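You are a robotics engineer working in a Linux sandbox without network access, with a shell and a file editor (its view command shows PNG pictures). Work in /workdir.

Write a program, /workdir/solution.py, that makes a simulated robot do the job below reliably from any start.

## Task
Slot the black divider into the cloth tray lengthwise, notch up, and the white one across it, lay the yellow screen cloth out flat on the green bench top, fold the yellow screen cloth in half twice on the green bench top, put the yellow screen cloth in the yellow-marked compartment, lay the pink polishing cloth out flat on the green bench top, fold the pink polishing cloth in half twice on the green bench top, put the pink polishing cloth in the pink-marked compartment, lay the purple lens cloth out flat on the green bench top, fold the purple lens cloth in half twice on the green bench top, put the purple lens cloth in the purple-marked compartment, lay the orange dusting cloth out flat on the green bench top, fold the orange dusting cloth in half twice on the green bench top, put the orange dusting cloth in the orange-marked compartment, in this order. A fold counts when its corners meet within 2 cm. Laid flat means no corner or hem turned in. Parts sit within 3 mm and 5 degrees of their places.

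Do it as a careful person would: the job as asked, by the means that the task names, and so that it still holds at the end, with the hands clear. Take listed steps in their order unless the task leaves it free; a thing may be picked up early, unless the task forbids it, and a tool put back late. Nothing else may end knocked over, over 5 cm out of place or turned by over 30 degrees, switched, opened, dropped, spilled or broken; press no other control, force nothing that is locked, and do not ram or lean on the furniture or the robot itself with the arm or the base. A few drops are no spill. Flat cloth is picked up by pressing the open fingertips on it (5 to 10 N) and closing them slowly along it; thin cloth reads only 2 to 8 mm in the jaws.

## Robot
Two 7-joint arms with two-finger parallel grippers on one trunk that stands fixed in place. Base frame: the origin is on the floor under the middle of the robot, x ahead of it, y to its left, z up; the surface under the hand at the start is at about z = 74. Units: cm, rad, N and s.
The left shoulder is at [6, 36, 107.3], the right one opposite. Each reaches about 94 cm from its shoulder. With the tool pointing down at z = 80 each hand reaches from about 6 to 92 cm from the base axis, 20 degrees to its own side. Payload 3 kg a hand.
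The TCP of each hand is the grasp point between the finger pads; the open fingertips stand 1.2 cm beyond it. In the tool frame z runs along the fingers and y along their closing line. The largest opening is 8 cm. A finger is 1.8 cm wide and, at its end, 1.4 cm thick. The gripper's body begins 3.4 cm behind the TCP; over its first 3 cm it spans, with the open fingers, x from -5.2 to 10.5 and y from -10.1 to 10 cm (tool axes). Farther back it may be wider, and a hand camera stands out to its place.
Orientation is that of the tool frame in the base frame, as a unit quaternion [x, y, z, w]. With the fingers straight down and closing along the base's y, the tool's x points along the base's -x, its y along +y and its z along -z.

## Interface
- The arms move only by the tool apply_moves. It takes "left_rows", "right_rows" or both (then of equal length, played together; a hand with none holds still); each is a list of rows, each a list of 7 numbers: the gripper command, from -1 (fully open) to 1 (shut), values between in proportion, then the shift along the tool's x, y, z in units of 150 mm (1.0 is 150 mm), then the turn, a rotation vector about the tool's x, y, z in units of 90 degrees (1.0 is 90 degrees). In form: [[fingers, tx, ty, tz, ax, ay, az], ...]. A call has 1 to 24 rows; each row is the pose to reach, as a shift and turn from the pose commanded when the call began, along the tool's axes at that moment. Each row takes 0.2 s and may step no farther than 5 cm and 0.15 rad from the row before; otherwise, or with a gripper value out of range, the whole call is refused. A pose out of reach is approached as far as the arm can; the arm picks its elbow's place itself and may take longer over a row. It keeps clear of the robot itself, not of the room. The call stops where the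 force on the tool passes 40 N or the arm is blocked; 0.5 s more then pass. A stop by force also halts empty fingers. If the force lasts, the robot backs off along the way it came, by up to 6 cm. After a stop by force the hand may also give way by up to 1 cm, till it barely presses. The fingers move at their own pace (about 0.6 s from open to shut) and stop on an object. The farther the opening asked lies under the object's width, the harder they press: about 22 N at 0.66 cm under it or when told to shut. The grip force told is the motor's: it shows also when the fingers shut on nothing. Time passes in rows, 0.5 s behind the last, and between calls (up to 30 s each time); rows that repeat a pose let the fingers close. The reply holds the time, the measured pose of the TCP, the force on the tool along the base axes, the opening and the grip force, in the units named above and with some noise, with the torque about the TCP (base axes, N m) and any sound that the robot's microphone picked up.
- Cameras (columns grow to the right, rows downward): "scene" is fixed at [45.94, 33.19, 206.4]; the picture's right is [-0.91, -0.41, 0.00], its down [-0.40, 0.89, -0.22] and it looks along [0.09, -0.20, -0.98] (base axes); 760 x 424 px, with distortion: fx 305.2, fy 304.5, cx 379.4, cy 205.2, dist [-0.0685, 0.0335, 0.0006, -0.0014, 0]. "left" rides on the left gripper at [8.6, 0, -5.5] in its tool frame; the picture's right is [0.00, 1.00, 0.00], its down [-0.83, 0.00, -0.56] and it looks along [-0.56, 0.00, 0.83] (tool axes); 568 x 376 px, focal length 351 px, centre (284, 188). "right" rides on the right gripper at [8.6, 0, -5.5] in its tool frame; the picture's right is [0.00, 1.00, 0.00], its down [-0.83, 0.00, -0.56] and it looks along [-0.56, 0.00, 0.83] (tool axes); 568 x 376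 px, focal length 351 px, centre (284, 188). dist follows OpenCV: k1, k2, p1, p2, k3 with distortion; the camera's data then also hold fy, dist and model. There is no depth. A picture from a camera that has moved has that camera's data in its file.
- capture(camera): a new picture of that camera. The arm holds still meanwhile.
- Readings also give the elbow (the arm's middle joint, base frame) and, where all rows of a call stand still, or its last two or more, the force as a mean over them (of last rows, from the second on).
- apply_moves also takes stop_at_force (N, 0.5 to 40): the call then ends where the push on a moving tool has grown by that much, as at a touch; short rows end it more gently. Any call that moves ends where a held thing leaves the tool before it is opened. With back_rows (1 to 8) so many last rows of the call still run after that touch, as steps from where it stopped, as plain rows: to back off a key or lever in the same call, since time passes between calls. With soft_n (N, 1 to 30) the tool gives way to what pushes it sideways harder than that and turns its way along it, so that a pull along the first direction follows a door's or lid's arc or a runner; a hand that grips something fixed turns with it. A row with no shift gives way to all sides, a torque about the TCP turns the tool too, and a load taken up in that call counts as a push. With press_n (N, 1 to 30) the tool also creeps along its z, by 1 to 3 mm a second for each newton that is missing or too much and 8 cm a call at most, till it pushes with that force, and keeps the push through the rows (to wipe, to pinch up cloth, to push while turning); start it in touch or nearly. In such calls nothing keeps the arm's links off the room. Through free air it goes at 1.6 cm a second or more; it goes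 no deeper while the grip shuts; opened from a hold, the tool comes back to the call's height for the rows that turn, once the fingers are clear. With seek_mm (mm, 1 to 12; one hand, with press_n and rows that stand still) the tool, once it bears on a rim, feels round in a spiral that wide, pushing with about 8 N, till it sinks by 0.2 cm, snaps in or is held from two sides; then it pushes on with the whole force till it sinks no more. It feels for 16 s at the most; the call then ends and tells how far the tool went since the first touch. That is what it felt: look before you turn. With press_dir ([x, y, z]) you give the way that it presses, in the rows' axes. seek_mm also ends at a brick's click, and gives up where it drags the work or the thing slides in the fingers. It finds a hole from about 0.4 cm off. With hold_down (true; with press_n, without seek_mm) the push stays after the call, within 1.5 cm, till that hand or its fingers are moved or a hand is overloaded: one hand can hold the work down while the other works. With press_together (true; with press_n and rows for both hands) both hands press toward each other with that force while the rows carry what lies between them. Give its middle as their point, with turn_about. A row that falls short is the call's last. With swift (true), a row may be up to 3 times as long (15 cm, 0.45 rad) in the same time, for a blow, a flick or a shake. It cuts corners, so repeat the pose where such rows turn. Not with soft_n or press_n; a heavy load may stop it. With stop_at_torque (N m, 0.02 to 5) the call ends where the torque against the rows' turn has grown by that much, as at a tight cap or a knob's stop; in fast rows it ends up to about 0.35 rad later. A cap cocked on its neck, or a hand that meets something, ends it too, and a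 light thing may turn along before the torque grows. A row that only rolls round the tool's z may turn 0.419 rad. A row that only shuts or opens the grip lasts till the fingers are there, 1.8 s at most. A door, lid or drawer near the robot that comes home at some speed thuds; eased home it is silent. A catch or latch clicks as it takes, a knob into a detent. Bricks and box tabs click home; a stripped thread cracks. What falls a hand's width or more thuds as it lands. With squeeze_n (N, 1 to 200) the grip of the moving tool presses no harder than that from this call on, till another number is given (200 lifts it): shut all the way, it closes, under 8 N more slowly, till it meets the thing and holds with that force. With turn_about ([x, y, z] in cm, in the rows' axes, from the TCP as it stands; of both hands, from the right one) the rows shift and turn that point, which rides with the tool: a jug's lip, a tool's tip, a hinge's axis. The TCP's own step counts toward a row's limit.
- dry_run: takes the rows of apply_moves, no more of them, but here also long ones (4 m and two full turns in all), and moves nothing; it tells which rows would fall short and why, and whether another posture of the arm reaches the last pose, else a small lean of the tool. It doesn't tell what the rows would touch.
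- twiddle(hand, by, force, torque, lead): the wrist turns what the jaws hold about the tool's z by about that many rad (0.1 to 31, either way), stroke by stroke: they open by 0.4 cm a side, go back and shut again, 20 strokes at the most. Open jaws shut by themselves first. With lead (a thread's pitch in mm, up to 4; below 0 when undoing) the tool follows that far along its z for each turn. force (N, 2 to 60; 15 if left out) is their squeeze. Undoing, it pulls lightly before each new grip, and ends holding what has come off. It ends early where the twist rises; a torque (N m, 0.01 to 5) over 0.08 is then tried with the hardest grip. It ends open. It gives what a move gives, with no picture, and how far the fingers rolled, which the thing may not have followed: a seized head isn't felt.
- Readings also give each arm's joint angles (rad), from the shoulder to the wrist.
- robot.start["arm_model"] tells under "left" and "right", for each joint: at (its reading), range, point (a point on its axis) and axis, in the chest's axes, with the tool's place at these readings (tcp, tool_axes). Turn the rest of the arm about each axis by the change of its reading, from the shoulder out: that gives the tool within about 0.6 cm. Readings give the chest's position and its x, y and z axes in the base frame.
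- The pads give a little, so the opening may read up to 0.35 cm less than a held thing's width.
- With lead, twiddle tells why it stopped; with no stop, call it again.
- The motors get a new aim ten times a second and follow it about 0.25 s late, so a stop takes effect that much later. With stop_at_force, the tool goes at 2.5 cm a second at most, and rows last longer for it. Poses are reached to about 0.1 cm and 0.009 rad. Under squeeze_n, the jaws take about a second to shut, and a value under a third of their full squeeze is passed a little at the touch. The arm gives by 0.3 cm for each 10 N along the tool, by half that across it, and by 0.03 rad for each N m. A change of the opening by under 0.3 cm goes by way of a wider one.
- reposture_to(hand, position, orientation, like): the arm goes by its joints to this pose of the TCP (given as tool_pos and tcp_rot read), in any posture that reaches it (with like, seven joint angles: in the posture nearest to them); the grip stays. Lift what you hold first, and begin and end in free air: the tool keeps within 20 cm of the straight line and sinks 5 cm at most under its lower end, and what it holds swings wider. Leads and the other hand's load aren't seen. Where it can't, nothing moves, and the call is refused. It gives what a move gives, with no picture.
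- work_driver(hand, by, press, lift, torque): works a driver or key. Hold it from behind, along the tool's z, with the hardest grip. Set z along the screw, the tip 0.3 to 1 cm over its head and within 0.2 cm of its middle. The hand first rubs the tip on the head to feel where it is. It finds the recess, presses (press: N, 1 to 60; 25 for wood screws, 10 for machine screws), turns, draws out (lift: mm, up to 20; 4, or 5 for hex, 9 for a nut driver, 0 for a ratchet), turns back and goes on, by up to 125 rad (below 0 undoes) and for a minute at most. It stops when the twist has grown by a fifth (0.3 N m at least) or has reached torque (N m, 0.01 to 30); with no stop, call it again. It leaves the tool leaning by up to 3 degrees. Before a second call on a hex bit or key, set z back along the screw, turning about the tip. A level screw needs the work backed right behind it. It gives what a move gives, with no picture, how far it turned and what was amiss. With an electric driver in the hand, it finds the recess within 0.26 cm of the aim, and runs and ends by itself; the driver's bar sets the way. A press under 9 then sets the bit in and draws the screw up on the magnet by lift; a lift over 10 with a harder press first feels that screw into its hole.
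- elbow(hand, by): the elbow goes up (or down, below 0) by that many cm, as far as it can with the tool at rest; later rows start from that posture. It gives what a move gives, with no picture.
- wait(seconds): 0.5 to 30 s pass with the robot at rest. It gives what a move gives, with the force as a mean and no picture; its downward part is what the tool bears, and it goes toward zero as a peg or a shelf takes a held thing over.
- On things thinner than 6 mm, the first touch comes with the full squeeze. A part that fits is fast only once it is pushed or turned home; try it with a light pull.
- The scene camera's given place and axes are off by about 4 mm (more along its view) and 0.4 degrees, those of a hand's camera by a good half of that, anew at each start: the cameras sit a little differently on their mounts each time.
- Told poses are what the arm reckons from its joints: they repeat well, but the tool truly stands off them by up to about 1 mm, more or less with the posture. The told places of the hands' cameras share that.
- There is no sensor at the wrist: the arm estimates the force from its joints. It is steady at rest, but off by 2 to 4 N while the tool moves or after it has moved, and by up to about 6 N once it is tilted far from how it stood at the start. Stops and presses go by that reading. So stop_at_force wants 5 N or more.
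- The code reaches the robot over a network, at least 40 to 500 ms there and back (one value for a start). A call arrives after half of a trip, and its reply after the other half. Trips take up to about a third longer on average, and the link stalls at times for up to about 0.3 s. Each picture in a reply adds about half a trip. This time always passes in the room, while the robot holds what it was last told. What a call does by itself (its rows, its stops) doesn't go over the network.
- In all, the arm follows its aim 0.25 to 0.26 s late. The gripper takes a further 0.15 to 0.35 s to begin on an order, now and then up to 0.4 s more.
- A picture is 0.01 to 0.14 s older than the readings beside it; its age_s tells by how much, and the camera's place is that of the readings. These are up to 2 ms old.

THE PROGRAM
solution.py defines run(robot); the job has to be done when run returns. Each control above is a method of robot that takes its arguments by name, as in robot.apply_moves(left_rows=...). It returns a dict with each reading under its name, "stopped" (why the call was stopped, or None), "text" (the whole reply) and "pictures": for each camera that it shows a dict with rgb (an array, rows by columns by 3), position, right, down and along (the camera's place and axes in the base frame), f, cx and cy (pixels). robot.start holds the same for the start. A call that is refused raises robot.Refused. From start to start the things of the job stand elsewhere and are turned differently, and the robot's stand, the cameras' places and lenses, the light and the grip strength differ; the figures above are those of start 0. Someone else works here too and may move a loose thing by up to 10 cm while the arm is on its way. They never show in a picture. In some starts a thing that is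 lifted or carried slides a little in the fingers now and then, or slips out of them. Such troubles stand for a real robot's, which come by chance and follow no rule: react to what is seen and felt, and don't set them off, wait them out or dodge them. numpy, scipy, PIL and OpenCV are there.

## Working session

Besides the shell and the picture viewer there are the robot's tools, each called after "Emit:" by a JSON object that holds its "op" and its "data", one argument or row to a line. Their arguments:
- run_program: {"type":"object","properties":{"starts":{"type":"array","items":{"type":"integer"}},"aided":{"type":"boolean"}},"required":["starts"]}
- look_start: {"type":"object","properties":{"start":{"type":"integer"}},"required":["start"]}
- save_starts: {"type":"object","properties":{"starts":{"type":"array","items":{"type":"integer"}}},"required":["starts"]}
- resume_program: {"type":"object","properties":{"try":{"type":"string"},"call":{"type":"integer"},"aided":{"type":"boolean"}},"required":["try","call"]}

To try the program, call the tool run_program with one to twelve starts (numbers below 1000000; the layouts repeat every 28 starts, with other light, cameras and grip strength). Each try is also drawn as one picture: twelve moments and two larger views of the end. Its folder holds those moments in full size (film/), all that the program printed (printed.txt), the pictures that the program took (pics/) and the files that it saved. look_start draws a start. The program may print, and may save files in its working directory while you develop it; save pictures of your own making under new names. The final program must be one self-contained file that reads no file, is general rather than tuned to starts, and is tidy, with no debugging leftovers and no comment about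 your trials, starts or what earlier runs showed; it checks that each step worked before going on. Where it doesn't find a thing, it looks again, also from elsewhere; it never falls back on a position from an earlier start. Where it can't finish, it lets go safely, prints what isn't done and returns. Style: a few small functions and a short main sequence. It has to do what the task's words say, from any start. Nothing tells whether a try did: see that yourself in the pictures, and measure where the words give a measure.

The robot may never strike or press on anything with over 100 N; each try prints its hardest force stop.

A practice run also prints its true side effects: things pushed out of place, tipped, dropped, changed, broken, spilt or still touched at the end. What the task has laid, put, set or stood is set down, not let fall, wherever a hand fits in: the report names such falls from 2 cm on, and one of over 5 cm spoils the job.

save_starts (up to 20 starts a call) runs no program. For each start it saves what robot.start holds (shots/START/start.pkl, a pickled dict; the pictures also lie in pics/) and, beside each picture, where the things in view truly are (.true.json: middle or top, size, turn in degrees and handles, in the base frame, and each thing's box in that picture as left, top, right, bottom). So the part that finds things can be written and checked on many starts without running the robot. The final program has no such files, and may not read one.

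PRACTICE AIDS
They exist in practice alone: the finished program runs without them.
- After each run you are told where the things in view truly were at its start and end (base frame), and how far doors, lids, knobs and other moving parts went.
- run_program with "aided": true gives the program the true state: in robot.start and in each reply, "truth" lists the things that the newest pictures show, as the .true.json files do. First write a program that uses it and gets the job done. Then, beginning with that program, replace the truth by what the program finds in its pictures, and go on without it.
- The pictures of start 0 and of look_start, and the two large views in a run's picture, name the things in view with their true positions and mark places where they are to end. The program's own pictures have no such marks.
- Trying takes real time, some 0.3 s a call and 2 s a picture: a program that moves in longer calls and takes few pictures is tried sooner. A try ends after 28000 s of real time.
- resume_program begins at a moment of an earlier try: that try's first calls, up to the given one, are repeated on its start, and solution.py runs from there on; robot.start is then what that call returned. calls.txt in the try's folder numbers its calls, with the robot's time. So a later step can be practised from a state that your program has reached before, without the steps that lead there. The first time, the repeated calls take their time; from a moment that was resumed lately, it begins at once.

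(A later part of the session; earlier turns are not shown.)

Emit:
{"op": "run_program", "data": {
  "starts": [100,101,102,103,104,105,106,107,108,109,110,111],
  "aided": true
}}

```text
start 100: the program ran to its end; ended at 128 s after 64 calls; force stops 0; side effects: none; picture: runs/071_start100/film.png
truly, at the start (base frame, cm): black divider middle [69.1, -14.9, 76.5], turned -101.0 degrees; white divider middle [74.2, -15.8, 76.5], turned -101.0 degrees; yellow screen cloth middle [35.2, 17.4, 75.7], its own corners [[38.9, 16.5, 74.1], [34.3, 25.1, 74.1], [31.3, 11.8, 74.6], [36.6, 6.1, 74.2]], 22% lying open; green bench top top [63.0, -7.5, 74.0], turned 90.0 degrees; yellow-marked compartment top [36.3, -32.8, 74.4], turned -90.0 degrees; pink polishing cloth middle [37.8, 41.6, 75.8], its own corners [[39.9, 34.9, 74.1], [32.4, 43.0, 74.1], [33.5, 53.5, 74.1], [42.5, 38.2, 74.2]], 38% lying open; pink-marked compartment top [53.7, -32.8, 74.4], turned -90.0 degrees; purple lens cloth middle [55.6, 33.9, 75.7], its own corners [[57.7, 36.4, 74.1], [49.7, 42.3, 74.1], [43.3, 33.8, 75.8], [56.0, 25.4, 74.1]], 40% lying open; orange dusting cloth middle [61.0, 9.1, 75.7], its own corners [[57.3, 2.8, 74.2], [53.6, 11.3, 74.1], [57.6, 21.2, 74.3], [73.2, 8.3, 74.1]], 39% lying open; orange-marked compartment top [53.7, -49.2, 74.4], turned -90.0 degrees; cloth tray middle [45.0, -41.0, 76.0], turned -90.0 degrees; divider stand middle [71.7, -15.3, 75.0], turned -101.0 degrees
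truly, at the end (base frame, cm): black divider middle [45.0, -41.0, 76.1], turned -180.0 degrees; white divider middle [45.0, -41.1, 76.1], turned -90.0 degrees; yellow screen cloth middle [35.2, 17.4, 75.7], its own corners [[38.9, 16.5, 74.1], [34.3, 25.1, 74.1], [31.3, 11.8, 74.6], [36.6, 6.1, 74.2]], 22% lying open; green bench top top [63.0, -7.5, 74.0], turned 90.0 degrees; yellow-marked compartment top [36.3, -32.8, 74.4], turned -90.0 degrees; pink polishing cloth middle [37.8, 41.6, 75.8], its own corners [[39.9, 34.9, 74.1], [32.4, 43.0, 74.1], [33.5, 53.5, 74.1], [42.5, 38.2, 74.2]], 38% lying open; pink-marked compartment top [53.7, -32.8, 74.4], turned -90.0 degrees; purple lens cloth middle [55.6, 33.9, 75.7], its own corners [[57.7, 36.4, 74.1], [49.7, 42.3, 74.1], [43.3, 33.8, 75.8], [56.0, 25.4, 74.1]], 40% lying open; purple-marked compartment top [36.3, -49.2, 74.4], turned -90.0 degrees; orange dusting cloth middle [82.2, 24.2, 76.2], its own corners [[79.4, 19.6, 74.1], [72.6, 25.5, 74.1], [79.2, 28.7, 74.3], [89.5, 23.3, 74.1]], 26% lying open; orange-marked compartment top [53.7, -49.2, 74.4], turned -90.0 degrees; cloth tray middle [45.0, -41.0, 76.0], turned -90.0 degrees; black lead middle [56.9, -81.7, 74.3]; black test plug middle [68.4, -77.7, 74.5], turned -90.0 degrees

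start 101: the program ran to its end; ended at 462 s after 141 calls; force stops 0; side effects: none; picture: runs/071_start101/film.png
truly, at the start (base frame, cm): black divider middle [68.6, -7.5, 76.5], turned -95.0 degrees; white divider middle [73.8, -8.0, 76.5], turned -95.0 degrees; yellow screen cloth middle [35.2, 27.4, 75.7], its own corners [[38.9, 26.5, 74.1], [34.3, 35.1, 74.1], [31.3, 21.8, 74.6], [36.6, 16.1, 74.2]], 22% lying open; green bench top top [63.0, 2.5, 74.0], turned 90.0 degrees; yellow-marked compartment top [36.3, -22.8, 74.4], turned -90.0 degrees; pink polishing cloth middle [37.8, 51.6, 75.8], its own corners [[39.9, 44.9, 74.1], [32.3, 53.0, 74.1], [33.4, 63.5, 74.1], [42.4, 48.2, 74.2]], 38% lying open; pink-marked compartment top [53.7, -22.8, 74.4], turned -90.0 degrees; purple lens cloth middle [60.6, 54.3, 75.7], its own corners [[62.8, 56.2, 74.1], [56.8, 64.9, 75.6], [55.6, 56.0, 76.1], [62.6, 47.1, 74.1]], 36% lying open; purple-marked compartment top [36.3, -39.2, 74.4], turned -90.0 degrees; orange dusting cloth middle [63.6, 23.3, 75.4], its own corners [[61.2, 16.2, 74.3], [57.1, 21.6, 74.1], [53.0, 31.2, 74.2], [75.2, 29.0, 74.1]], 42% lying open; orange-marked compartment top [53.7, -39.2, 74.4], turned -90.0 degrees; cloth tray middle [45.0, -31.0, 76.0], turned -90.0 degrees; divider stand middle [71.2, -7.8, 75.0], turned -95.0 degrees
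truly, at the end (base frame, cm): black divider middle [42.2, -34.0, 76.1], turned 173.0 degrees; white divider middle [74.1, -7.8, 76.5], turned -95.0 degrees; yellow screen cloth middle [35.2, 27.4, 75.7], its own corners [[38.9, 26.5, 74.1], [34.3, 35.1, 74.1], [31.3, 21.8, 74.6], [36.6, 16.1, 74.2]], 22% lying open; green bench top top [63.0, 2.5, 74.0], turned 90.0 degrees; yellow-marked compartment top [34.4, -24.6, 74.4], turned -96.0 degrees; pink polishing cloth middle [37.8, 51.6, 75.8], its own corners [[39.9, 44.9, 74.1], [32.3, 53.0, 74.1], [33.4, 63.5, 74.1], [42.4, 48.2, 74.2]], 38% lying open; pink-marked compartment top [51.7, -26.3, 74.4], turned -96.0 degrees; purple lens cloth middle [60.6, 54.3, 75.7], its own corners [[62.8, 56.2, 74.1], [56.8, 64.9, 75.6], [55.6, 56.0, 76.1], [62.6, 47.1, 74.1]], 36% lying open; purple-marked compartment top [32.8, -40.9, 74.4], turned -96.0 degrees; orange dusting cloth middle [81.0, 33.1, 76.0], its own corners [[77.7, 28.5, 74.1], [72.8, 33.1, 77.6], [73.3, 32.7, 74.2], [86.2, 35.2, 74.1]], 24% lying open; orange-marked compartment top [50.1, -42.7, 74.4], turned -96.0 degrees; black lead middle [56.9, -71.7, 74.3]; black test plug middle [68.4, -67.7, 74.5], turned -90.0 degrees; cloth tray middle [42.2, -33.6, 76.0], turned -96.0 degrees; black test plug middle [68.4, -75.7, 74.5], turned -90.0 degrees; red lead middle [56.9, -87.7, 74.3]
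Stopped because the white divider would not go in. Not done: the white divider

start 102: the program ran to its end; ended at 134 s after 65 calls; force stops 0; side effects: none; picture: runs/071_start102/film.png
truly, at the start (base frame, cm): black divider middle [69.1, 0.1, 76.5], turned -89.0 degrees; white divider middle [74.3, 0.2, 76.5], turned -89.0 degrees; yellow screen cloth middle [35.2, 27.4, 75.7], its own corners [[38.9, 26.5, 74.1], [34.3, 35.1, 74.1], [31.3, 21.8, 74.6], [36.6, 16.1, 74.2]], 22% lying open; green bench top top [63.0, 2.5, 74.0], turned 90.0 degrees; yellow-marked compartment top [36.3, -22.8, 74.4], turned -90.0 degrees; pink polishing cloth middle [37.8, 51.6, 75.8], its own corners [[39.9, 44.9, 74.1], [32.3, 53.0, 74.1], [33.4, 63.5, 74.1], [42.4, 48.2, 74.2]], 38% lying open; pink-marked compartment top [53.7, -22.8, 74.4], turned -90.0 degrees; purple lens cloth middle [60.4, 42.5, 75.6], its own corners [[61.5, 46.2, 74.1], [56.6, 52.4, 74.1], [48.1, 43.2, 76.4], [60.0, 34.3, 74.1]], 40% lying open; purple-marked compartment top [36.3, -39.2, 74.4], turned -90.0 degrees; orange dusting cloth middle [61.2, 21.3, 75.8], its own corners [[58.0, 14.6, 74.1], [53.6, 20.3, 74.1], [51.2, 26.7, 74.4], [70.6, 29.2, 74.1]], 36% lying open; orange-marked compartment top [53.7, -39.2, 74.4], turned -90.0 degrees; cloth tray middle [45.0, -31.0, 76.0], turned -90.0 degrees; divider stand middle [71.7, 0.2, 75.0], turned -89.0 degrees
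truly, at the end (base frame, cm): black divider middle [45.0, -31.0, 76.1], turned 180.0 degrees; white divider middle [45.0, -31.0, 76.1], turned -90.0 degrees; yellow screen cloth middle [35.2, 27.4, 75.7], its own corners [[38.9, 26.5, 74.1], [34.3, 35.1, 74.1], [31.3, 21.8, 74.6], [36.6, 16.1, 74.2]], 22% lying open; green bench top top [63.0, 2.5, 74.0], turned 90.0 degrees; yellow-marked compartment top [36.3, -22.8, 74.4], turned -90.0 degrees; pink polishing cloth middle [37.8, 51.6, 75.8], its own corners [[39.9, 44.9, 74.1], [32.3, 53.0, 74.1], [33.4, 63.5, 74.1], [42.4, 48.2, 74.2]], 38% lying open; pink-marked compartment top [53.7, -22.8, 74.4], turned -90.0 degrees; purple lens cloth middle [60.4, 42.5, 75.6], its own corners [[61.5, 46.2, 74.1], [56.6, 52.4, 74.1], [48.1, 43.2, 76.4], [60.0, 34.3, 74.1]], 40% lying open; purple-marked compartment top [36.3, -39.2, 74.4], turned -90.0 degrees; orange dusting cloth middle [82.4, 34.5, 76.0], its own corners [[76.3, 32.3, 74.1], [75.7, 37.1, 74.1], [76.5, 33.4, 74.1], [88.2, 36.2, 74.1]], 26% lying open; orange-marked compartment top [53.7, -39.2, 74.4], turned -90.0 degrees; black lead middle [56.9, -71.7, 74.3]; black test plug middle [68.4, -67.7, 74.5], turned -90.0 degrees; black test plug middle [68.4, -75.7, 74.5], turned -90.0 degrees; cloth tray middle [45.0, -31.0, 76.0], turned -90.0 degrees; red lead middle [56.9, -87.7, 74.3]

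start 103: the program ran to its end; ended at 125 s after 64 calls; force stops 0; side effects: none; picture: runs/071_start103/film.png
truly, at the start (base frame, cm): black divider middle [68.6, -3.7, 76.5], turned -93.0 degrees; white divider middle [73.8, -3.9, 76.5], turned -93.0 degrees; yellow screen cloth middle [35.2, 27.4, 75.7], its own corners [[38.9, 26.5, 74.1], [34.3, 35.1, 74.1], [31.3, 21.8, 74.6], [36.6, 16.1, 74.2]], 22% lying open; green bench top top [63.0, 2.5, 74.0], turned 90.0 degrees; yellow-marked compartment top [36.3, -22.8, 74.4], turned -90.0 degrees; pink polishing cloth middle [37.9, 51.6, 75.8], its own corners [[39.9, 44.9, 74.1], [32.4, 53.0, 74.1], [33.5, 63.5, 74.1], [42.5, 48.2, 74.2]], 38% lying open; pink-marked compartment top [53.7, -22.8, 74.4], turned -90.0 degrees; purple lens cloth middle [62.4, 44.0, 75.4], its own corners [[65.2, 47.1, 74.1], [59.4, 55.2, 74.1], [48.5, 43.3, 75.0], [60.9, 37.1, 74.1]], 44% lying open; purple-marked compartment top [36.3, -39.2, 74.4], turned -90.0 degrees; orange dusting cloth middle [60.2, 23.5, 75.6], its own corners [[55.0, 17.9, 74.2], [52.4, 25.4, 74.1], [58.6, 36.2, 74.6], [72.7, 22.0, 74.1]], 39% lying open; orange-marked compartment top [53.7, -39.2, 74.4], turned -90.0 degrees; cloth tray middle [45.0, -31.0, 76.0], turned -90.0 degrees; divider stand middle [71.2, -3.8, 75.0], turned -93.0 degrees
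truly, at the end (base frame, cm): black divider middle [45.0, -31.0, 76.1], turned -180.0 degrees; white divider middle [45.0, -30.9, 76.1], turned -90.0 degrees; yellow screen cloth middle [35.2, 27.4, 75.7], its own corners [[38.9, 26.5, 74.1], [34.3, 35.1, 74.1], [31.3, 21.8, 74.6], [36.6, 16.1, 74.2]], 22% lying open; green bench top top [63.0, 2.5, 74.0], turned 90.0 degrees; yellow-marked compartment top [36.3, -22.8, 74.4], turned -90.0 degrees; pink polishing cloth middle [37.9, 51.6, 75.8], its own corners [[39.9, 44.9, 74.1], [32.4, 53.0, 74.1], [33.5, 63.5, 74.1], [42.5, 48.2, 74.2]], 38% lying open; pink-marked compartment top [53.7, -22.8, 74.4], turned -90.0 degrees; purple lens cloth middle [74.9, 34.9, 74.8], its own corners [[73.3, 24.5, 74.1], [59.2, 37.2, 74.1], [79.5, 25.2, 74.1], [89.0, 41.5, 76.6]], 47% lying open; purple-marked compartment top [36.3, -39.2, 74.4], turned -90.0 degrees; orange dusting cloth middle [80.9, 34.8, 76.7], its own corners [[76.0, 33.1, 74.9], [75.3, 37.1, 76.1], [84.4, 39.6, 74.2], [83.0, 30.3, 74.6]], 23% lying open; orange-marked compartment top [53.7, -39.2, 74.4], turned -90.0 degrees; black lead middle [56.9, -71.7, 74.3]; black test plug middle [68.4, -67.7, 74.5], turned -90.0 degrees; black test plug middle [68.4, -75.8, 74.5], turned -90.0 degrees; cloth tray middle [45.0, -31.0, 76.0], turned -90.0 degrees; red lead middle [56.9, -87.7, 74.3]

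start 104: the program ran to its end; ended at 142 s after 65 calls; force stops 0; side effects: none; picture: runs/071_start104/film.png
truly, at the start (base frame, cm): black divider middle [68.3, -5.8, 76.5], turned -88.0 degrees; white divider middle [73.5, -5.6, 76.5], turned -88.0 degrees; yellow screen cloth middle [35.2, 27.4, 75.7], its own corners [[38.9, 26.5, 74.1], [34.3, 35.1, 74.1], [31.3, 21.8, 74.6], [36.6, 16.1, 74.2]], 22% lying open; green bench top top [63.0, 2.5, 74.0], turned 90.0 degrees; yellow-marked compartment top [36.3, -22.8, 74.4], turned -90.0 degrees; pink polishing cloth middle [37.8, 51.6, 75.8], its own corners [[39.9, 44.9, 74.1], [32.3, 53.0, 74.1], [33.4, 63.5, 74.1], [42.4, 48.2, 74.2]], 38% lying open; pink-marked compartment top [53.7, -22.8, 74.4], turned -90.0 degrees; purple lens cloth middle [58.3, 43.6, 75.5], its own corners [[59.6, 48.3, 74.1], [54.5, 51.8, 74.1], [45.8, 46.8, 74.1], [57.7, 39.6, 74.1]], 41% lying open; orange dusting cloth middle [66.6, 27.1, 75.7], its own corners [[62.4, 20.4, 75.1], [58.0, 27.2, 74.4], [68.0, 28.0, 77.7], [77.3, 22.6, 74.1]], 31% lying open; orange-marked compartment top [53.7, -39.2, 74.4], turned -90.0 degrees; cloth tray middle [45.0, -31.0, 76.0], turned -90.0 degrees; divider stand middle [70.9, -5.7, 75.0], turned -88.0 degrees
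truly, at the end (base frame, cm): black divider middle [45.0, -31.0, 76.1], turned -180.0 degrees; white divider middle [45.1, -30.9, 76.1], turned -90.0 degrees; yellow screen cloth middle [35.2, 27.4, 75.7], its own corners [[38.9, 26.5, 74.1], [34.3, 35.1, 74.1], [31.3, 21.8, 74.6], [36.6, 16.1, 74.2]], 22% lying open; green bench top top [63.0, 2.5, 74.0], turned 90.0 degrees; yellow-marked compartment top [36.3, -22.8, 74.4], turned -90.0 degrees; pink polishing cloth middle [37.8, 51.6, 75.8], its own corners [[39.9, 44.9, 74.1], [32.3, 53.0, 74.1], [33.4, 63.5, 74.1], [42.4, 48.2, 74.2]], 38% lying open; pink-marked compartment top [53.7, -22.8, 74.4], turned -90.0 degrees; purple lens cloth middle [58.3, 43.6, 75.5], its own corners [[59.6, 48.3, 74.1], [54.5, 51.8, 74.1], [45.8, 46.8, 74.1], [57.7, 39.6, 74.1]], 41% lying open; purple-marked compartment top [36.3, -39.2, 74.4], turned -90.0 degrees; orange dusting cloth middle [80.2, 33.7, 76.6], its own corners [[77.3, 31.6, 74.2], [72.6, 37.0, 74.1], [85.2, 36.5, 74.1], [79.3, 28.8, 74.1]], 24% lying open; orange-marked compartment top [53.7, -39.2, 74.4], turned -90.0 degrees; black lead middle [56.9, -71.7, 74.3]; black test plug middle [68.4, -67.7, 74.5], turned -90.0 degrees; black test plug middle [68.4, -75.7, 74.5], turned -90.0 degrees; cloth tray middle [45.0, -31.0, 76.0], turned -90.0 degrees; red lead middle [56.9, -87.7, 74.3]

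start 105: the program ran to its end; ended at 132 s after 64 calls; force stops 1, the hardest at 40 N; side effects: none; picture: runs/071_start105/film.png
truly, at the start (base frame, cm): black divider middle [67.5, -21.2, 76.5], turned -92.0 degrees; white divider middle [72.7, -21.3, 76.5], turned -92.0 degrees; yellow screen cloth middle [35.2, 17.4, 75.7], its own corners [[38.9, 16.5, 74.1], [34.3, 25.1, 74.1], [31.3, 11.8, 74.6], [36.6, 6.1, 74.2]], 22% lying open; green bench top top [63.0, -7.5, 74.0], turned 90.0 degrees; pink polishing cloth middle [37.8, 41.6, 75.8], its own corners [[39.9, 34.9, 74.1], [32.4, 43.0, 74.1], [33.5, 53.5, 74.1], [42.5, 38.2, 74.2]], 38% lying open; pink-marked compartment top [53.7, -32.8, 74.4], turned -90.0 degrees; purple lens cloth middle [63.7, 37.3, 76.0], its own corners [[64.4, 38.8, 74.1], [58.5, 43.7, 74.1], [51.8, 38.6, 74.1], [64.2, 27.9, 74.1]], 34% lying open; purple-marked compartment top [36.3, -49.2, 74.4], turned -90.0 degrees; orange dusting cloth middle [61.6, 10.1, 75.9], its own corners [[57.0, 5.0, 74.7], [52.6, 10.5, 74.1], [58.8, 12.4, 75.7], [74.0, 10.6, 74.1]], 36% lying open; orange-marked compartment top [53.7, -49.2, 74.4], turned -90.0 degrees; cloth tray middle [45.0, -41.0, 76.0], turned -90.0 degrees; divider stand middle [70.1, -21.3, 75.0], turned -92.0 degrees
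truly, at the end (base frame, cm): black divider middle [44.7, -41.1, 76.1], turned -180.0 degrees; white divider middle [44.7, -41.1, 76.1], turned -90.0 degrees; yellow screen cloth middle [35.2, 17.4, 75.7], its own corners [[38.9, 16.5, 74.1], [34.3, 25.1, 74.1], [31.3, 11.8, 74.6], [36.6, 6.1, 74.2]], 22% lying open; green bench top top [63.0, -7.5, 74.0], turned 90.0 degrees; yellow-marked compartment top [36.0, -32.9, 74.4], turned -90.0 degrees; pink polishing cloth middle [37.8, 41.6, 75.8], its own corners [[39.9, 34.9, 74.1], [32.4, 43.0, 74.1], [33.5, 53.5, 74.1], [42.5, 38.2, 74.2]], 38% lying open; pink-marked compartment top [53.4, -32.9, 74.4], turned -90.0 degrees; purple lens cloth middle [63.7, 37.3, 76.0], its own corners [[64.4, 38.8, 74.1], [58.5, 43.7, 74.1], [51.8, 38.6, 74.1], [64.2, 27.9, 74.1]], 34% lying open; purple-marked compartment top [36.0, -49.3, 74.4], turned -90.0 degrees; orange dusting cloth middle [82.3, 25.5, 76.0], its own corners [[76.4, 22.1, 74.6], [76.7, 33.1, 74.1], [76.0, 26.6, 74.1], [88.4, 21.5, 74.1]], 28% lying open; orange-marked compartment top [53.4, -49.3, 74.4], turned -90.0 degrees; cloth tray middle [44.7, -41.1, 76.0], turned -90.0 degrees; black lead middle [56.9, -81.7, 74.3]; black test plug middle [68.4, -77.7, 74.5], turned -90.0 degrees

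start 106: the program ran to its end; ended at 129 s after 62 calls; force stops 0; side effects: none; picture: runs/071_start106/film.png
truly, at the start (base frame, cm): black divider middle [69.1, -6.8, 76.5], turned -100.0 degrees; white divider middle [74.2, -7.7, 76.5], turned -100.0 degrees; yellow screen cloth middle [35.2, 27.4, 75.7], its own corners [[38.9, 26.5, 74.1], [34.3, 35.1, 74.1], [31.3, 21.8, 74.6], [36.6, 16.1, 74.2]], 22% lying open; green bench top top [63.0, 2.5, 74.0], turned 90.0 degrees; yellow-marked compartment top [36.3, -22.8, 74.4], turned -90.0 degrees; pink polishing cloth middle [37.8, 51.6, 75.8], its own corners [[39.9, 44.9, 74.1], [32.3, 53.0, 74.1], [33.4, 63.5, 74.1], [42.4, 48.2, 74.2]], 38% lying open; pink-marked compartment top [53.7, -22.8, 74.4], turned -90.0 degrees; purple lens cloth middle [60.9, 49.3, 75.3], its own corners [[62.4, 53.9, 74.1], [57.9, 59.3, 74.1], [47.7, 52.9, 74.8], [59.2, 43.7, 74.1]], 42% lying open; purple-marked compartment top [36.3, -39.2, 74.4], turned -90.0 degrees; orange dusting cloth middle [66.6, 24.5, 75.9], its own corners [[62.3, 18.2, 75.2], [57.8, 25.1, 74.1], [61.3, 23.1, 77.9], [78.6, 26.3, 74.1]], 26% lying open; orange-marked compartment top [53.7, -39.2, 74.4], turned -90.0 degrees; cloth tray middle [45.0, -31.0, 76.0], turned -90.0 degrees; divider stand middle [71.6, -7.3, 75.0], turned -100.0 degrees
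truly, at the end (base frame, cm): black divider middle [45.1, -31.0, 76.1], turned -180.0 degrees; white divider middle [45.1, -31.0, 76.1], turned -90.0 degrees; yellow screen cloth middle [35.2, 27.4, 75.7], its own corners [[38.9, 26.5, 74.1], [34.3, 35.1, 74.1], [31.3, 21.8, 74.6], [36.6, 16.1, 74.2]], 22% lying open; green bench top top [63.0, 2.5, 74.0], turned 90.0 degrees; yellow-marked compartment top [36.3, -22.8, 74.4], turned -90.0 degrees; pink polishing cloth middle [37.8, 51.6, 75.8], its own corners [[39.9, 44.9, 74.1], [32.3, 53.0, 74.1], [33.4, 63.5, 74.1], [42.4, 48.2, 74.2]], 38% lying open; pink-marked compartment top [53.7, -22.8, 74.4], turned -90.0 degrees; purple lens cloth middle [60.9, 49.3, 75.3], its own corners [[62.4, 53.9, 74.1], [57.9, 59.3, 74.1], [47.7, 52.9, 74.8], [59.2, 43.7, 74.1]], 42% lying open; purple-marked compartment top [36.3, -39.2, 74.4], turned -90.0 degrees; orange dusting cloth middle [82.6, 34.8, 76.0], its own corners [[79.9, 29.0, 74.1], [74.6, 31.2, 74.1], [77.5, 34.3, 75.6], [87.6, 34.4, 74.2]], 21% lying open; orange-marked compartment top [53.7, -39.2, 74.4], turned -90.0 degrees; black lead middle [56.9, -71.7, 74.3]; black test plug middle [68.4, -67.7, 74.5], turned -90.0 degrees; black test plug middle [68.4, -75.7, 74.5], turned -90.0 degrees; cloth tray middle [45.0, -31.0, 76.0], turned -90.0 degrees; red lead middle [56.9, -87.7, 74.3]

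start 107: the program ran to its end; ended at 158 s after 76 calls; force stops 0; side effects: none; picture: runs/071_start107/film.png
truly, at the start (base frame, cm): black divider middle [68.6, 13.0, 76.5], turned -96.0 degrees; white divider middle [73.8, 12.4, 76.5], turned -96.0 degrees; yellow screen cloth middle [35.2, 37.4, 75.7], its own corners [[38.9, 36.5, 74.1], [34.3, 45.1, 74.1], [31.3, 31.8, 74.6], [36.6, 26.1, 74.2]], 22% lying open; green bench top top [63.0, 12.5, 74.0], turned 90.0 degrees; yellow-marked compartment top [36.3, -12.8, 74.4], turned -90.0 degrees; pink polishing cloth middle [37.8, 61.6, 75.8], its own corners [[39.9, 54.9, 74.1], [32.3, 63.0, 74.1], [33.4, 73.5, 74.1], [42.4, 58.2, 74.2]], 38% lying open; pink-marked compartment top [53.7, -12.8, 74.4], turned -90.0 degrees; purple lens cloth middle [63.0, 55.3, 75.4], its own corners [[65.5, 59.5, 74.1], [59.5, 64.7, 74.1], [49.8, 58.2, 76.4], [61.7, 48.3, 74.1]], 42% lying open; purple-marked compartment top [36.3, -29.2, 74.4], turned -90.0 degrees; orange dusting cloth middle [63.7, 31.3, 75.9], its own corners [[62.0, 25.9, 74.2], [56.3, 33.0, 74.1], [56.8, 41.5, 75.8], [75.5, 33.8, 74.2]], 38% lying open; orange-marked compartment top [53.7, -29.2, 74.4], turned -90.0 degrees; cloth tray middle [45.0, -21.0, 76.0], turned -90.0 degrees; divider stand middle [71.2, 12.7, 75.0], turned -96.0 degrees
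truly, at the end (base frame, cm): black divider middle [44.8, -21.0, 76.1], turned 0.0 degrees; white divider middle [44.8, -21.0, 76.1], turned -90.0 degrees; yellow screen cloth middle [35.2, 37.4, 75.7], its own corners [[38.9, 36.5, 74.1], [34.3, 45.1, 74.1], [31.3, 31.8, 74.6], [36.6, 26.1, 74.2]], 22% lying open; green bench top top [63.0, 12.5, 74.0], turned 90.0 degrees; yellow-marked compartment top [36.1, -12.8, 74.4], turned -90.0 degrees; pink polishing cloth middle [37.8, 61.6, 75.8], its own corners [[39.9, 54.9, 74.1], [32.3, 63.0, 74.1], [33.4, 73.5, 74.1], [42.4, 58.2, 74.2]], 38% lying open; pink-marked compartment top [53.5, -12.8, 74.4], turned -90.0 degrees; purple lens cloth middle [63.0, 55.3, 75.4], its own corners [[65.5, 59.5, 74.1], [59.5, 64.7, 74.1], [49.8, 58.2, 76.4], [61.7, 48.3, 74.1]], 42% lying open; purple-marked compartment top [36.1, -29.2, 74.4], turned -90.0 degrees; orange dusting cloth middle [81.6, 43.3, 76.5], its own corners [[82.8, 43.6, 74.1], [74.0, 45.6, 74.1], [75.0, 43.9, 74.1], [88.8, 44.1, 74.4]], 21% lying open; orange-marked compartment top [53.5, -29.2, 74.4], turned -90.0 degrees; black lead middle [56.9, -61.7, 74.3]; red lead middle [56.9, -77.7, 74.3]; black test plug middle [68.4, -57.7, 74.5], turned -90.0 degrees; black test plug middle [68.4, -65.7, 74.5], turned -90.0 degrees; red test plug middle [68.4, -73.7, 74.5], turned -90.0 degrees

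start 108: the program ran to its end; ended at 139 s after 62 calls; force stops 0; side effects: none; picture: runs/071_start108/film.png
truly, at the start (base frame, cm): black divider middle [68.1, -9.9, 76.5], turned -79.0 degrees; white divider middle [73.3, -8.9, 76.5], turned -79.0 degrees; yellow screen cloth middle [35.2, 27.4, 75.7], its own corners [[38.9, 26.5, 74.1], [34.3, 35.1, 74.1], [31.3, 21.8, 74.6], [36.6, 16.1, 74.2]], 22% lying open; green bench top top [63.0, 2.5, 74.0], turned 90.0 degrees; yellow-marked compartment top [36.3, -22.8, 74.4], turned -90.0 degrees; pink polishing cloth middle [37.8, 51.6, 75.8], its own corners [[39.9, 44.9, 74.1], [32.3, 53.0, 74.1], [33.4, 63.5, 74.1], [42.4, 48.2, 74.2]], 38% lying open; pink-marked compartment top [53.7, -22.8, 74.4], turned -90.0 degrees; purple lens cloth middle [59.9, 45.9, 75.5], its own corners [[62.0, 49.1, 74.1], [55.5, 55.3, 74.1], [46.9, 47.2, 75.3], [59.0, 36.9, 74.1]], 42% lying open; orange dusting cloth middle [66.9, 26.9, 76.0], its own corners [[65.7, 20.2, 75.0], [60.2, 25.7, 74.1], [66.6, 27.9, 78.9], [78.1, 28.1, 74.1]], 32% lying open; orange-marked compartment top [53.7, -39.2, 74.4], turned -90.0 degrees; cloth tray middle [45.0, -31.0, 76.0], turned -90.0 degrees; divider stand middle [70.7, -9.4, 75.0], turned -79.0 degrees
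truly, at the end (base frame, cm): black divider middle [45.0, -31.0, 76.1], turned -180.0 degrees; white divider middle [45.0, -31.0, 76.1], turned -90.0 degrees; yellow screen cloth middle [35.2, 27.4, 75.7], its own corners [[38.9, 26.5, 74.1], [34.3, 35.1, 74.1], [31.3, 21.8, 74.6], [36.6, 16.1, 74.2]], 22% lying open; green bench top top [63.0, 2.5, 74.0], turned 90.0 degrees; yellow-marked compartment top [36.3, -22.8, 74.4], turned -90.0 degrees; pink polishing cloth middle [37.8, 51.6, 75.8], its own corners [[39.9, 44.9, 74.1], [32.3, 53.0, 74.1], [33.4, 63.5, 74.1], [42.4, 48.2, 74.2]], 38% lying open; pink-marked compartment top [53.7, -22.8, 74.4], turned -90.0 degrees; purple lens cloth middle [59.9, 45.9, 75.5], its own corners [[62.0, 49.1, 74.1], [55.5, 55.3, 74.1], [46.9, 47.2, 75.3], [59.0, 36.9, 74.1]], 42% lying open; purple-marked compartment top [36.3, -39.2, 74.4], turned -90.0 degrees; orange dusting cloth middle [79.1, 36.0, 75.9], its own corners [[80.3, 30.5, 74.1], [73.1, 34.3, 74.3], [70.2, 34.2, 74.2], [81.8, 37.3, 74.1]], 25% lying open; orange-marked compartment top [53.7, -39.2, 74.4], turned -90.0 degrees; black lead middle [56.9, -71.7, 74.3]; black test plug middle [68.4, -67.7, 74.5], turned -90.0 degrees; black test plug middle [68.4, -75.7, 74.5], turned -90.0 degrees; cloth tray middle [45.0, -31.0, 76.0], turned -90.0 degrees; red lead middle [56.9, -87.7, 74.3]

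start 109: the program ran to its end; ended at 137 s after 63 calls; force stops 0; side effects: none; picture: runs/071_start109/film.png
truly, at the start (base frame, cm): black divider middle [69.1, -3.5, 76.5], turned -91.0 degrees; white divider middle [74.3, -3.6, 76.5], turned -91.0 degrees; yellow screen cloth middle [35.2, 27.4, 75.7], its own corners [[38.9, 26.5, 74.1], [34.3, 35.1, 74.1], [31.3, 21.8, 74.6], [36.6, 16.1, 74.2]], 22% lying open; green bench top top [63.0, 2.5, 74.0], turned 90.0 degrees; yellow-marked compartment top [36.3, -22.8, 74.4], turned -90.0 degrees; pink polishing cloth middle [37.8, 51.6, 75.8], its own corners [[39.9, 44.9, 74.1], [32.3, 53.0, 74.1], [33.4, 63.5, 74.1], [42.4, 48.2, 74.2]], 38% lying open; pink-marked compartment top [53.7, -22.8, 74.4], turned -90.0 degrees; purple lens cloth middle [56.2, 54.2, 75.6], its own corners [[57.8, 57.1, 74.1], [52.7, 64.0, 74.1], [48.9, 60.4, 74.1], [54.3, 48.3, 74.1]], 33% lying open; purple-marked compartment top [36.3, -39.2, 74.4], turned -90.0 degrees; orange dusting cloth middle [68.8, 25.0, 75.8], its own corners [[66.6, 17.8, 74.3], [62.3, 23.6, 74.1], [66.9, 23.4, 78.7], [80.5, 28.2, 74.1]], 28% lying open; orange-marked compartment top [53.7, -39.2, 74.4], turned -90.0 degrees; cloth tray middle [45.0, -31.0, 76.0], turned -90.0 degrees; divider stand middle [71.7, -3.6, 75.0], turned -91.0 degrees
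truly, at the end (base frame, cm): black divider middle [45.0, -31.0, 76.1], turned -180.0 degrees; white divider middle [45.0, -30.9, 76.1], turned -90.0 degrees; yellow screen cloth middle [35.2, 27.4, 75.7], its own corners [[38.9, 26.5, 74.1], [34.3, 35.1, 74.1], [31.3, 21.8, 74.6], [36.6, 16.1, 74.2]], 22% lying open; green bench top top [63.0, 2.5, 74.0], turned 90.0 degrees; yellow-marked compartment top [36.3, -22.8, 74.4], turned -90.0 degrees; pink polishing cloth middle [37.8, 51.6, 75.8], its own corners [[39.9, 44.9, 74.1], [32.3, 53.0, 74.1], [33.4, 63.5, 74.1], [42.4, 48.2, 74.2]], 38% lying open; pink-marked compartment top [53.7, -22.8, 74.4], turned -90.0 degrees; purple lens cloth middle [56.2, 54.2, 75.6], its own corners [[57.8, 57.1, 74.1], [52.7, 64.0, 74.1], [48.9, 60.4, 74.1], [54.3, 48.3, 74.1]], 33% lying open; purple-marked compartment top [36.3, -39.2, 74.4], turned -90.0 degrees; orange dusting cloth middle [80.5, 34.3, 76.0], its own corners [[79.3, 32.6, 74.1], [73.7, 30.8, 74.1], [79.5, 33.7, 78.6], [88.9, 32.9, 74.1]], 22% lying open; orange-marked compartment top [53.7, -39.2, 74.4], turned -90.0 degrees; black lead middle [56.9, -71.7, 74.3]; black test plug middle [68.4, -67.7, 74.5], turned -90.0 degrees; black test plug middle [68.4, -75.7, 74.5], turned -90.0 degrees; cloth tray middle [45.0, -31.0, 76.0], turned -90.0 degrees; red lead middle [56.9, -87.7, 74.3]

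start 110: the program ran to its end; ended at 117 s after 62 calls; force stops 0; side effects: none; picture: runs/071_start110/film.png
truly, at the start (base frame, cm): black divider middle [67.8, -5.3, 76.5], turned -95.0 degrees; white divider middle [73.0, -5.7, 76.5], turned -95.0 degrees; yellow screen cloth middle [35.2, 27.4, 75.7], its own corners [[38.9, 26.5, 74.1], [34.3, 35.1, 74.1], [31.3, 21.8, 74.6], [36.6, 16.1, 74.2]], 22% lying open; green bench top top [63.0, 2.5, 74.0], turned 90.0 degrees; yellow-marked compartment top [36.3, -22.8, 74.4], turned -90.0 degrees; pink polishing cloth middle [37.8, 51.6, 75.8], its own corners [[39.9, 44.9, 74.1], [32.3, 53.0, 74.1], [33.4, 63.5, 74.1], [42.4, 48.2, 74.2]], 38% lying open; pink-marked compartment top [53.7, -22.8, 74.4], turned -90.0 degrees; purple lens cloth middle [62.3, 49.9, 75.5], its own corners [[65.1, 54.2, 74.1], [59.7, 60.7, 74.1], [48.7, 51.1, 74.9], [61.7, 44.7, 75.1]], 44% lying open; purple-marked compartment top [36.3, -39.2, 74.4], turned -90.0 degrees; orange dusting cloth middle [64.0, 29.9, 75.7], its own corners [[61.6, 24.0, 74.1], [55.1, 29.0, 74.1], [54.8, 35.6, 74.6], [76.0, 35.3, 74.1]], 40% lying open; orange-marked compartment top [53.7, -39.2, 74.4], turned -90.0 degrees; cloth tray middle [45.0, -31.0, 76.0], turned -90.0 degrees; divider stand middle [70.4, -5.5, 75.0], turned -95.0 degrees
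truly, at the end (base frame, cm): black divider middle [45.0, -30.9, 76.1], turned 180.0 degrees; white divider middle [45.0, -30.9, 76.1], turned -90.0 degrees; yellow screen cloth middle [35.2, 27.4, 75.7], its own corners [[38.9, 26.5, 74.1], [34.3, 35.1, 74.1], [31.3, 21.8, 74.6], [36.6, 16.1, 74.2]], 22% lying open; green bench top top [63.0, 2.5, 74.0], turned 90.0 degrees; yellow-marked compartment top [36.3, -22.8, 74.4], turned -90.0 degrees; pink polishing cloth middle [37.8, 51.6, 75.8], its own corners [[39.9, 44.9, 74.1], [32.3, 53.0, 74.1], [33.4, 63.5, 74.1], [42.4, 48.2, 74.2]], 38% lying open; pink-marked compartment top [53.7, -22.8, 74.4], turned -90.0 degrees; purple lens cloth middle [62.3, 49.9, 75.5], its own corners [[65.1, 54.2, 74.1], [59.7, 60.7, 74.1], [48.7, 51.1, 74.9], [61.7, 44.7, 75.1]], 44% lying open; purple-marked compartment top [36.3, -39.2, 74.4], turned -90.0 degrees; orange dusting cloth middle [82.7, 34.1, 76.3], its own corners [[76.6, 31.6, 74.1], [72.6, 32.4, 74.1], [80.7, 37.2, 74.2], [88.2, 37.0, 74.1]], 23% lying open; orange-marked compartment top [53.7, -39.2, 74.4], turned -90.0 degrees; black lead middle [56.9, -71.7, 74.3]; black test plug middle [68.4, -67.7, 74.5], turned -90.0 degrees; black test plug middle [68.4, -75.7, 74.5], turned -90.0 degrees; cloth tray middle [45.0, -31.0, 76.0], turned -90.0 degrees; red lead middle [56.9, -87.7, 74.3]

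start 111: the program ran to its end; ended at 140 s after 72 calls; force stops 0; side effects: none; picture: runs/071_start111/film.png
truly, at the start (base frame, cm): black divider middle [67.5, 4.0, 76.5], turned -91.0 degrees; white divider middle [72.6, 3.9, 76.5], turned -91.0 degrees; yellow screen cloth middle [35.2, 37.4, 75.7], its own corners [[38.9, 36.5, 74.1], [34.3, 45.1, 74.1], [31.3, 31.8, 74.6], [36.6, 26.1, 74.2]], 22% lying open; green bench top top [63.0, 12.5, 74.0], turned 90.0 degrees; yellow-marked compartment top [36.3, -12.8, 74.4], turned -90.0 degrees; pink polishing cloth middle [37.8, 61.6, 75.8], its own corners [[39.9, 54.9, 74.1], [32.3, 63.0, 74.1], [33.4, 73.5, 74.1], [42.4, 58.2, 74.2]], 38% lying open; pink-marked compartment top [53.7, -12.8, 74.4], turned -90.0 degrees; purple lens cloth middle [64.7, 57.0, 75.8], its own corners [[66.8, 60.0, 74.1], [62.8, 66.6, 74.3], [52.3, 60.8, 74.7], [62.9, 50.3, 74.1]], 34% lying open; purple-marked compartment top [36.3, -29.2, 74.4], turned -90.0 degrees; orange dusting cloth middle [62.4, 39.1, 75.7], its own corners [[58.1, 32.6, 74.2], [55.2, 39.8, 74.2], [63.8, 39.4, 77.3], [74.0, 38.4, 74.1]], 31% lying open; orange-marked compartment top [53.7, -29.2, 74.4], turned -90.0 degrees; cloth tray middle [45.0, -21.0, 76.0], turned -90.0 degrees; divider stand middle [70.1, 3.9, 75.0], turned -91.0 degrees
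truly, at the end (base frame, cm): black divider middle [45.1, -20.9, 76.1], turned 0.0 degrees; white divider middle [45.1, -21.0, 76.1], turned -90.0 degrees; yellow screen cloth middle [35.2, 37.4, 75.7], its own corners [[38.9, 36.5, 74.1], [34.3, 45.1, 74.1], [31.3, 31.8, 74.6], [36.6, 26.1, 74.2]], 22% lying open; green bench top top [63.0, 12.5, 74.0], turned 90.0 degrees; yellow-marked compartment top [36.3, -12.8, 74.4], turned -90.0 degrees; pink polishing cloth middle [37.8, 61.6, 75.8], its own corners [[39.9, 54.9, 74.1], [32.3, 63.0, 74.1], [33.4, 73.5, 74.1], [42.4, 58.2, 74.2]], 38% lying open; pink-marked compartment top [53.7, -12.8, 74.4], turned -90.0 degrees; purple lens cloth middle [64.7, 57.0, 75.8], its own corners [[66.8, 60.0, 74.1], [62.8, 66.6, 74.3], [52.2, 60.6, 74.6], [62.9, 50.3, 74.1]], 34% lying open; purple-marked compartment top [36.3, -29.2, 74.4], turned -90.0 degrees; orange dusting cloth middle [81.4, 45.5, 75.8], its own corners [[78.0, 41.7, 74.1], [74.0, 46.3, 74.1], [79.7, 52.5, 74.2], [91.7, 43.6, 74.1]], 23% lying open; orange-marked compartment top [53.7, -29.2, 74.4], turned -90.0 degrees; black lead middle [56.9, -61.7, 74.3]; red lead middle [56.9, -77.7, 74.3]; black test plug middle [68.4, -57.7, 74.5], turned -90.0 degrees; black test plug middle [68.4, -65.7, 74.5], turned -90.0 degrees; red test plug middle [68.4, -73.7, 74.5], turned -90.0 degrees
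```

```bash
cd /workdir; for d in runs/071_*; do echo == ${d: -3}; grep "MISHAP\|DONE\|seek\|Error\|!!\|SOUND\|pressed" $d/log.txt | sed 's/array//g' | cut -c1-210 | head -14; done
```

```text
== 100
   !! 14.5 {'left': 8.469299149393782, 'right': 1.3793114224133716} 
   seek 86.6 [ 43.1  -40.87  76.54] stopped in row 2 (right hand): it sank and bears again, or is held from two sides; the commanded pose is now the measured one ['stopped in row 2 (right hand): it sank and bea
    pressed True 0.10 92.1 [ 43.13 -40.87  79.1 ] F [-0.9 -1.1  1. ] ([45.1, -40.9, 76.1], -180.0, 0) [45.0, -41.0]
DONE black 94.0
    pressed True 0.04 123.9 [ 45.06 -42.97  79.04] F [-1.1 -0.9  0. ] ([45.0, -41.1, 76.1], -90.0, 0) [45.0, -41.0]
DONE white 125.9
== 101
   seek 88.1 [ 43.31 -31.08  78.18] stopped in row 2 (right hand): it sank and bears again, or is held from two sides; the commanded pose is now the measured one ['stopped in row 2 (right hand): it sank and bea
   seek 106.4 [ 43.25 -30.92  78.16] None []
   seek 124.6 [ 43.27 -31.3   78.15] None []
   seek 144.4 [ 42.31 -31.35  76.6 ] stopped in row 2 (right hand): it sank and bears again, or is held from two sides; the commanded pose is now the measured one ['stopped in row 2 (right hand): it sank and be
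    pressed True 0.10 149.6 [ 42.33 -31.36  79.1 ] F [ 1.3 -0.1 -0.1] ([44.8, -31.4, 76.1], 179.0, 0) [44.8, -31.0]
DONE black 151.4
   seek 180.6 [ 44.72 -33.4   78.22] stopped in row 2 (right hand): it sank and bears again, or is held from two sides; the commanded pose is now the measured one ['stopped in row 2 (right hand): it sank and be
   seek 188.5 [ 44.53 -33.34  78.2 ] stopped in row 2 (right hand): it sank and bears again, or is held from two sides; the commanded pose is now the measured one ['stopped in row 2 (right hand): it sank and be
   seek 206.8 [ 44.12 -33.28  78.14] None []
   seek 221.1 [ 44.21 -33.15  78.29] stopped in row 2 (right hand): it sank and bears again, or is held from two sides; the commanded pose is now the measured one ['stopped in row 2 (right hand): it sank and be
   seek 226.8 [ 44.19 -33.1   78.29] stopped in row 2 (right hand): it sank and bears again, or is held from two sides; the commanded pose is now the measured one ['stopped in row 2 (right hand): it sank and be
   seek 244.8 [ 43.96 -33.74  78.21] None []
   seek 273.4 [ 43.73 -33.99  78.  ] None []
   seek 291.3 [ 43.7  -33.42  78.05] None []
== 102
   seek 90.7 [ 42.74 -30.98  76.58] stopped in row 2 (right hand): it sank and bears again, or is held from two sides; the commanded pose is now the measured one ['stopped in row 2 (right hand): it sank and bea
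    pressed True 0.13 96.7 [ 42.77 -30.99  79.13] F [-1.  -3.1  1.1] ([45.0, -31.0, 76.1], 180.0, 0) [45.0, -31.0]
DONE black 98.7
    pressed True 0.08 129.6 [ 45.11 -33.23  79.08] F [-0.5 -0.7  1. ] ([45.0, -31.0, 76.1], -90.0, 0) [45.0, -31.0]
DONE white 131.6
== 103
   seek 83.1 [ 42.54 -31.05  76.55] stopped in row 2 (right hand): it sank and bears again, or is held from two sides; the commanded pose is now the measured one ['stopped in row 2 (right hand): it sank and bea
    pressed True 0.10 88.5 [ 42.56 -31.1   79.1 ] F [-0.3  1.1  2.7] ([44.9, -31.0, 76.1], 180.0, 0) [45.0, -31.0]
DONE black 90.3
    pressed True 0.03 120.9 [ 45.05 -33.24  79.03] F [0.8 1.1 4.1] ([45.0, -30.9, 76.1], -90.0, 0) [45.0, -31.0]
DONE white 122.7
== 104
   seek 95.3 [ 42.59 -30.98  76.69] stopped in row 2 (right hand): it sank and bears again, or is held from two sides; the commanded pose is now the measured one ['stopped in row 2 (right hand): it sank and bea
    pressed True 0.06 101.8 [ 42.6  -30.98  79.06] F [ 0.  -0.3  1. ] ([45.0, -31.0, 76.1], -180.0, 0) [45.0, -31.0]
DONE black 103.8
    pressed True -0.02 136.5 [ 44.99 -33.24  78.98] F [ 0.5  0.7 -0.4] ([45.1, -30.9, 76.1], -90.0, 0) [45.0, -31.0]
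DONE white 138.5
== 105
   !! 12.7 {'left': 7.654525972166083, 'right': 1.3828231991111533} 
   seek 92.0 [ 42.4  -41.19  76.62] stopped in row 2 (right hand): the force on the tool passed its limit at 40 N (the readings are from after the stop); the commanded pose is now the measured one []
    pressed True 0.05 97.4 [ 42.4  -41.19  79.05] F [-0.5 -0.8 -0.3] ([44.7, -41.1, 76.1], -180.0, 0) [44.7, -41.1]
DONE black 99.4
    pressed True 0.04 128.3 [ 44.75 -43.34  79.04] F [ 0.8  0.1 -0.2] ([44.7, -41.1, 76.1], -90.0, 0) [44.7, -41.1]
DONE white 130.1
== 106
    pressed True 0.05 92.8 [ 42.95 -30.95  79.05] F [-2.7  1.1 -0.8] ([45.1, -31.0, 76.1], 180.0, 0) [45.0, -31.0]
DONE black 94.6
    pressed True 0.03 124.5 [ 45.13 -33.14  79.03] F [-3.7 -0.8 -0.7] ([45.1, -31.0, 76.1], -90.0, 0) [45.0, -31.0]
DONE white 126.3
== 107
   seek 99.3 [ 42.73 -21.01  76.63] stopped in row 2 (left hand): it sank and bears again, or is held from two sides; the commanded pose is now the measured one ['stopped in row 2 (left hand): it sank and bears
    pressed True 0.01 104.9 [ 42.7  -21.06  79.01] F [0.3 0.7 1. ] ([44.8, -21.0, 76.1], 0.0, 0) [44.8, -21.0]
DONE black 106.6
   seek 146.8 [ 44.76 -18.93  76.57] stopped in row 2 (left hand): it sank and bears again, or is held from two sides; the commanded pose is now the measured one ['stopped in row 2 (left hand): it sank and bear
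    pressed True 0.05 152.8 [ 44.81 -19.    79.05] F [ 0.7 -0.3  1.2] ([44.8, -21.0, 76.1], -90.0, 0) [44.8, -21.0]
DONE white 154.7
== 108
    pressed True 0.04 99.5 [ 42.85 -31.04  79.04] F [0.4 1.5 1.7] ([45.0, -31.1, 76.1], -180.0, 0) [45.0, -31.0]
DONE black 101.6
    pressed True 0.04 134.0 [ 45.02 -33.22  79.04] F [1.  0.8 0.7] ([45.0, -31.0, 76.1], -90.0, 0) [45.0, -31.0]
DONE white 136.1
== 109
    pressed True 0.01 97.0 [ 42.84 -30.98  79.01] F [-0.9 -1.1  0.3] ([44.9, -31.0, 76.1], -180.0, 0) [45.0, -31.0]
DONE black 99.2
    pressed True -0.01 131.4 [ 45.02 -33.12  78.99] F [ 0.6 -1.3  0.4] ([45.0, -30.9, 76.1], -90.0, 0) [45.0, -31.0]
DONE white 133.4
== 110
    pressed True 0.05 81.7 [ 42.87 -30.99  79.05] F [0.  0.3 1.3] ([45.0, -31.0, 76.1], 180.0, 0) [45.0, -31.0]
DONE black 83.7
    pressed True 0.05 112.8 [ 45.02 -33.08  79.05] F [0.  1.8 2.2] ([45.0, -30.9, 76.1], -90.0, 0) [45.0, -31.0]
DONE white 114.8
== 111
   !! 25.1 {'right': 0.6295841517397739, 'left': 0.34102785809960146} 
    pressed True 0.04 95.8 [ 42.9  -20.93  79.04] F [-0.5  0.1  1. ] ([45.1, -20.9, 76.1], 0.0, 0) [45.0, -21.0]
DONE black 97.6
    pressed True 0.01 134.6 [ 45.07 -18.8   79.01] F [ 0.2  1.9 -0.9] ([45.1, -21.0, 76.1], -90.0, 0) [45.0, -21.0]
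DONE white 136.4
```

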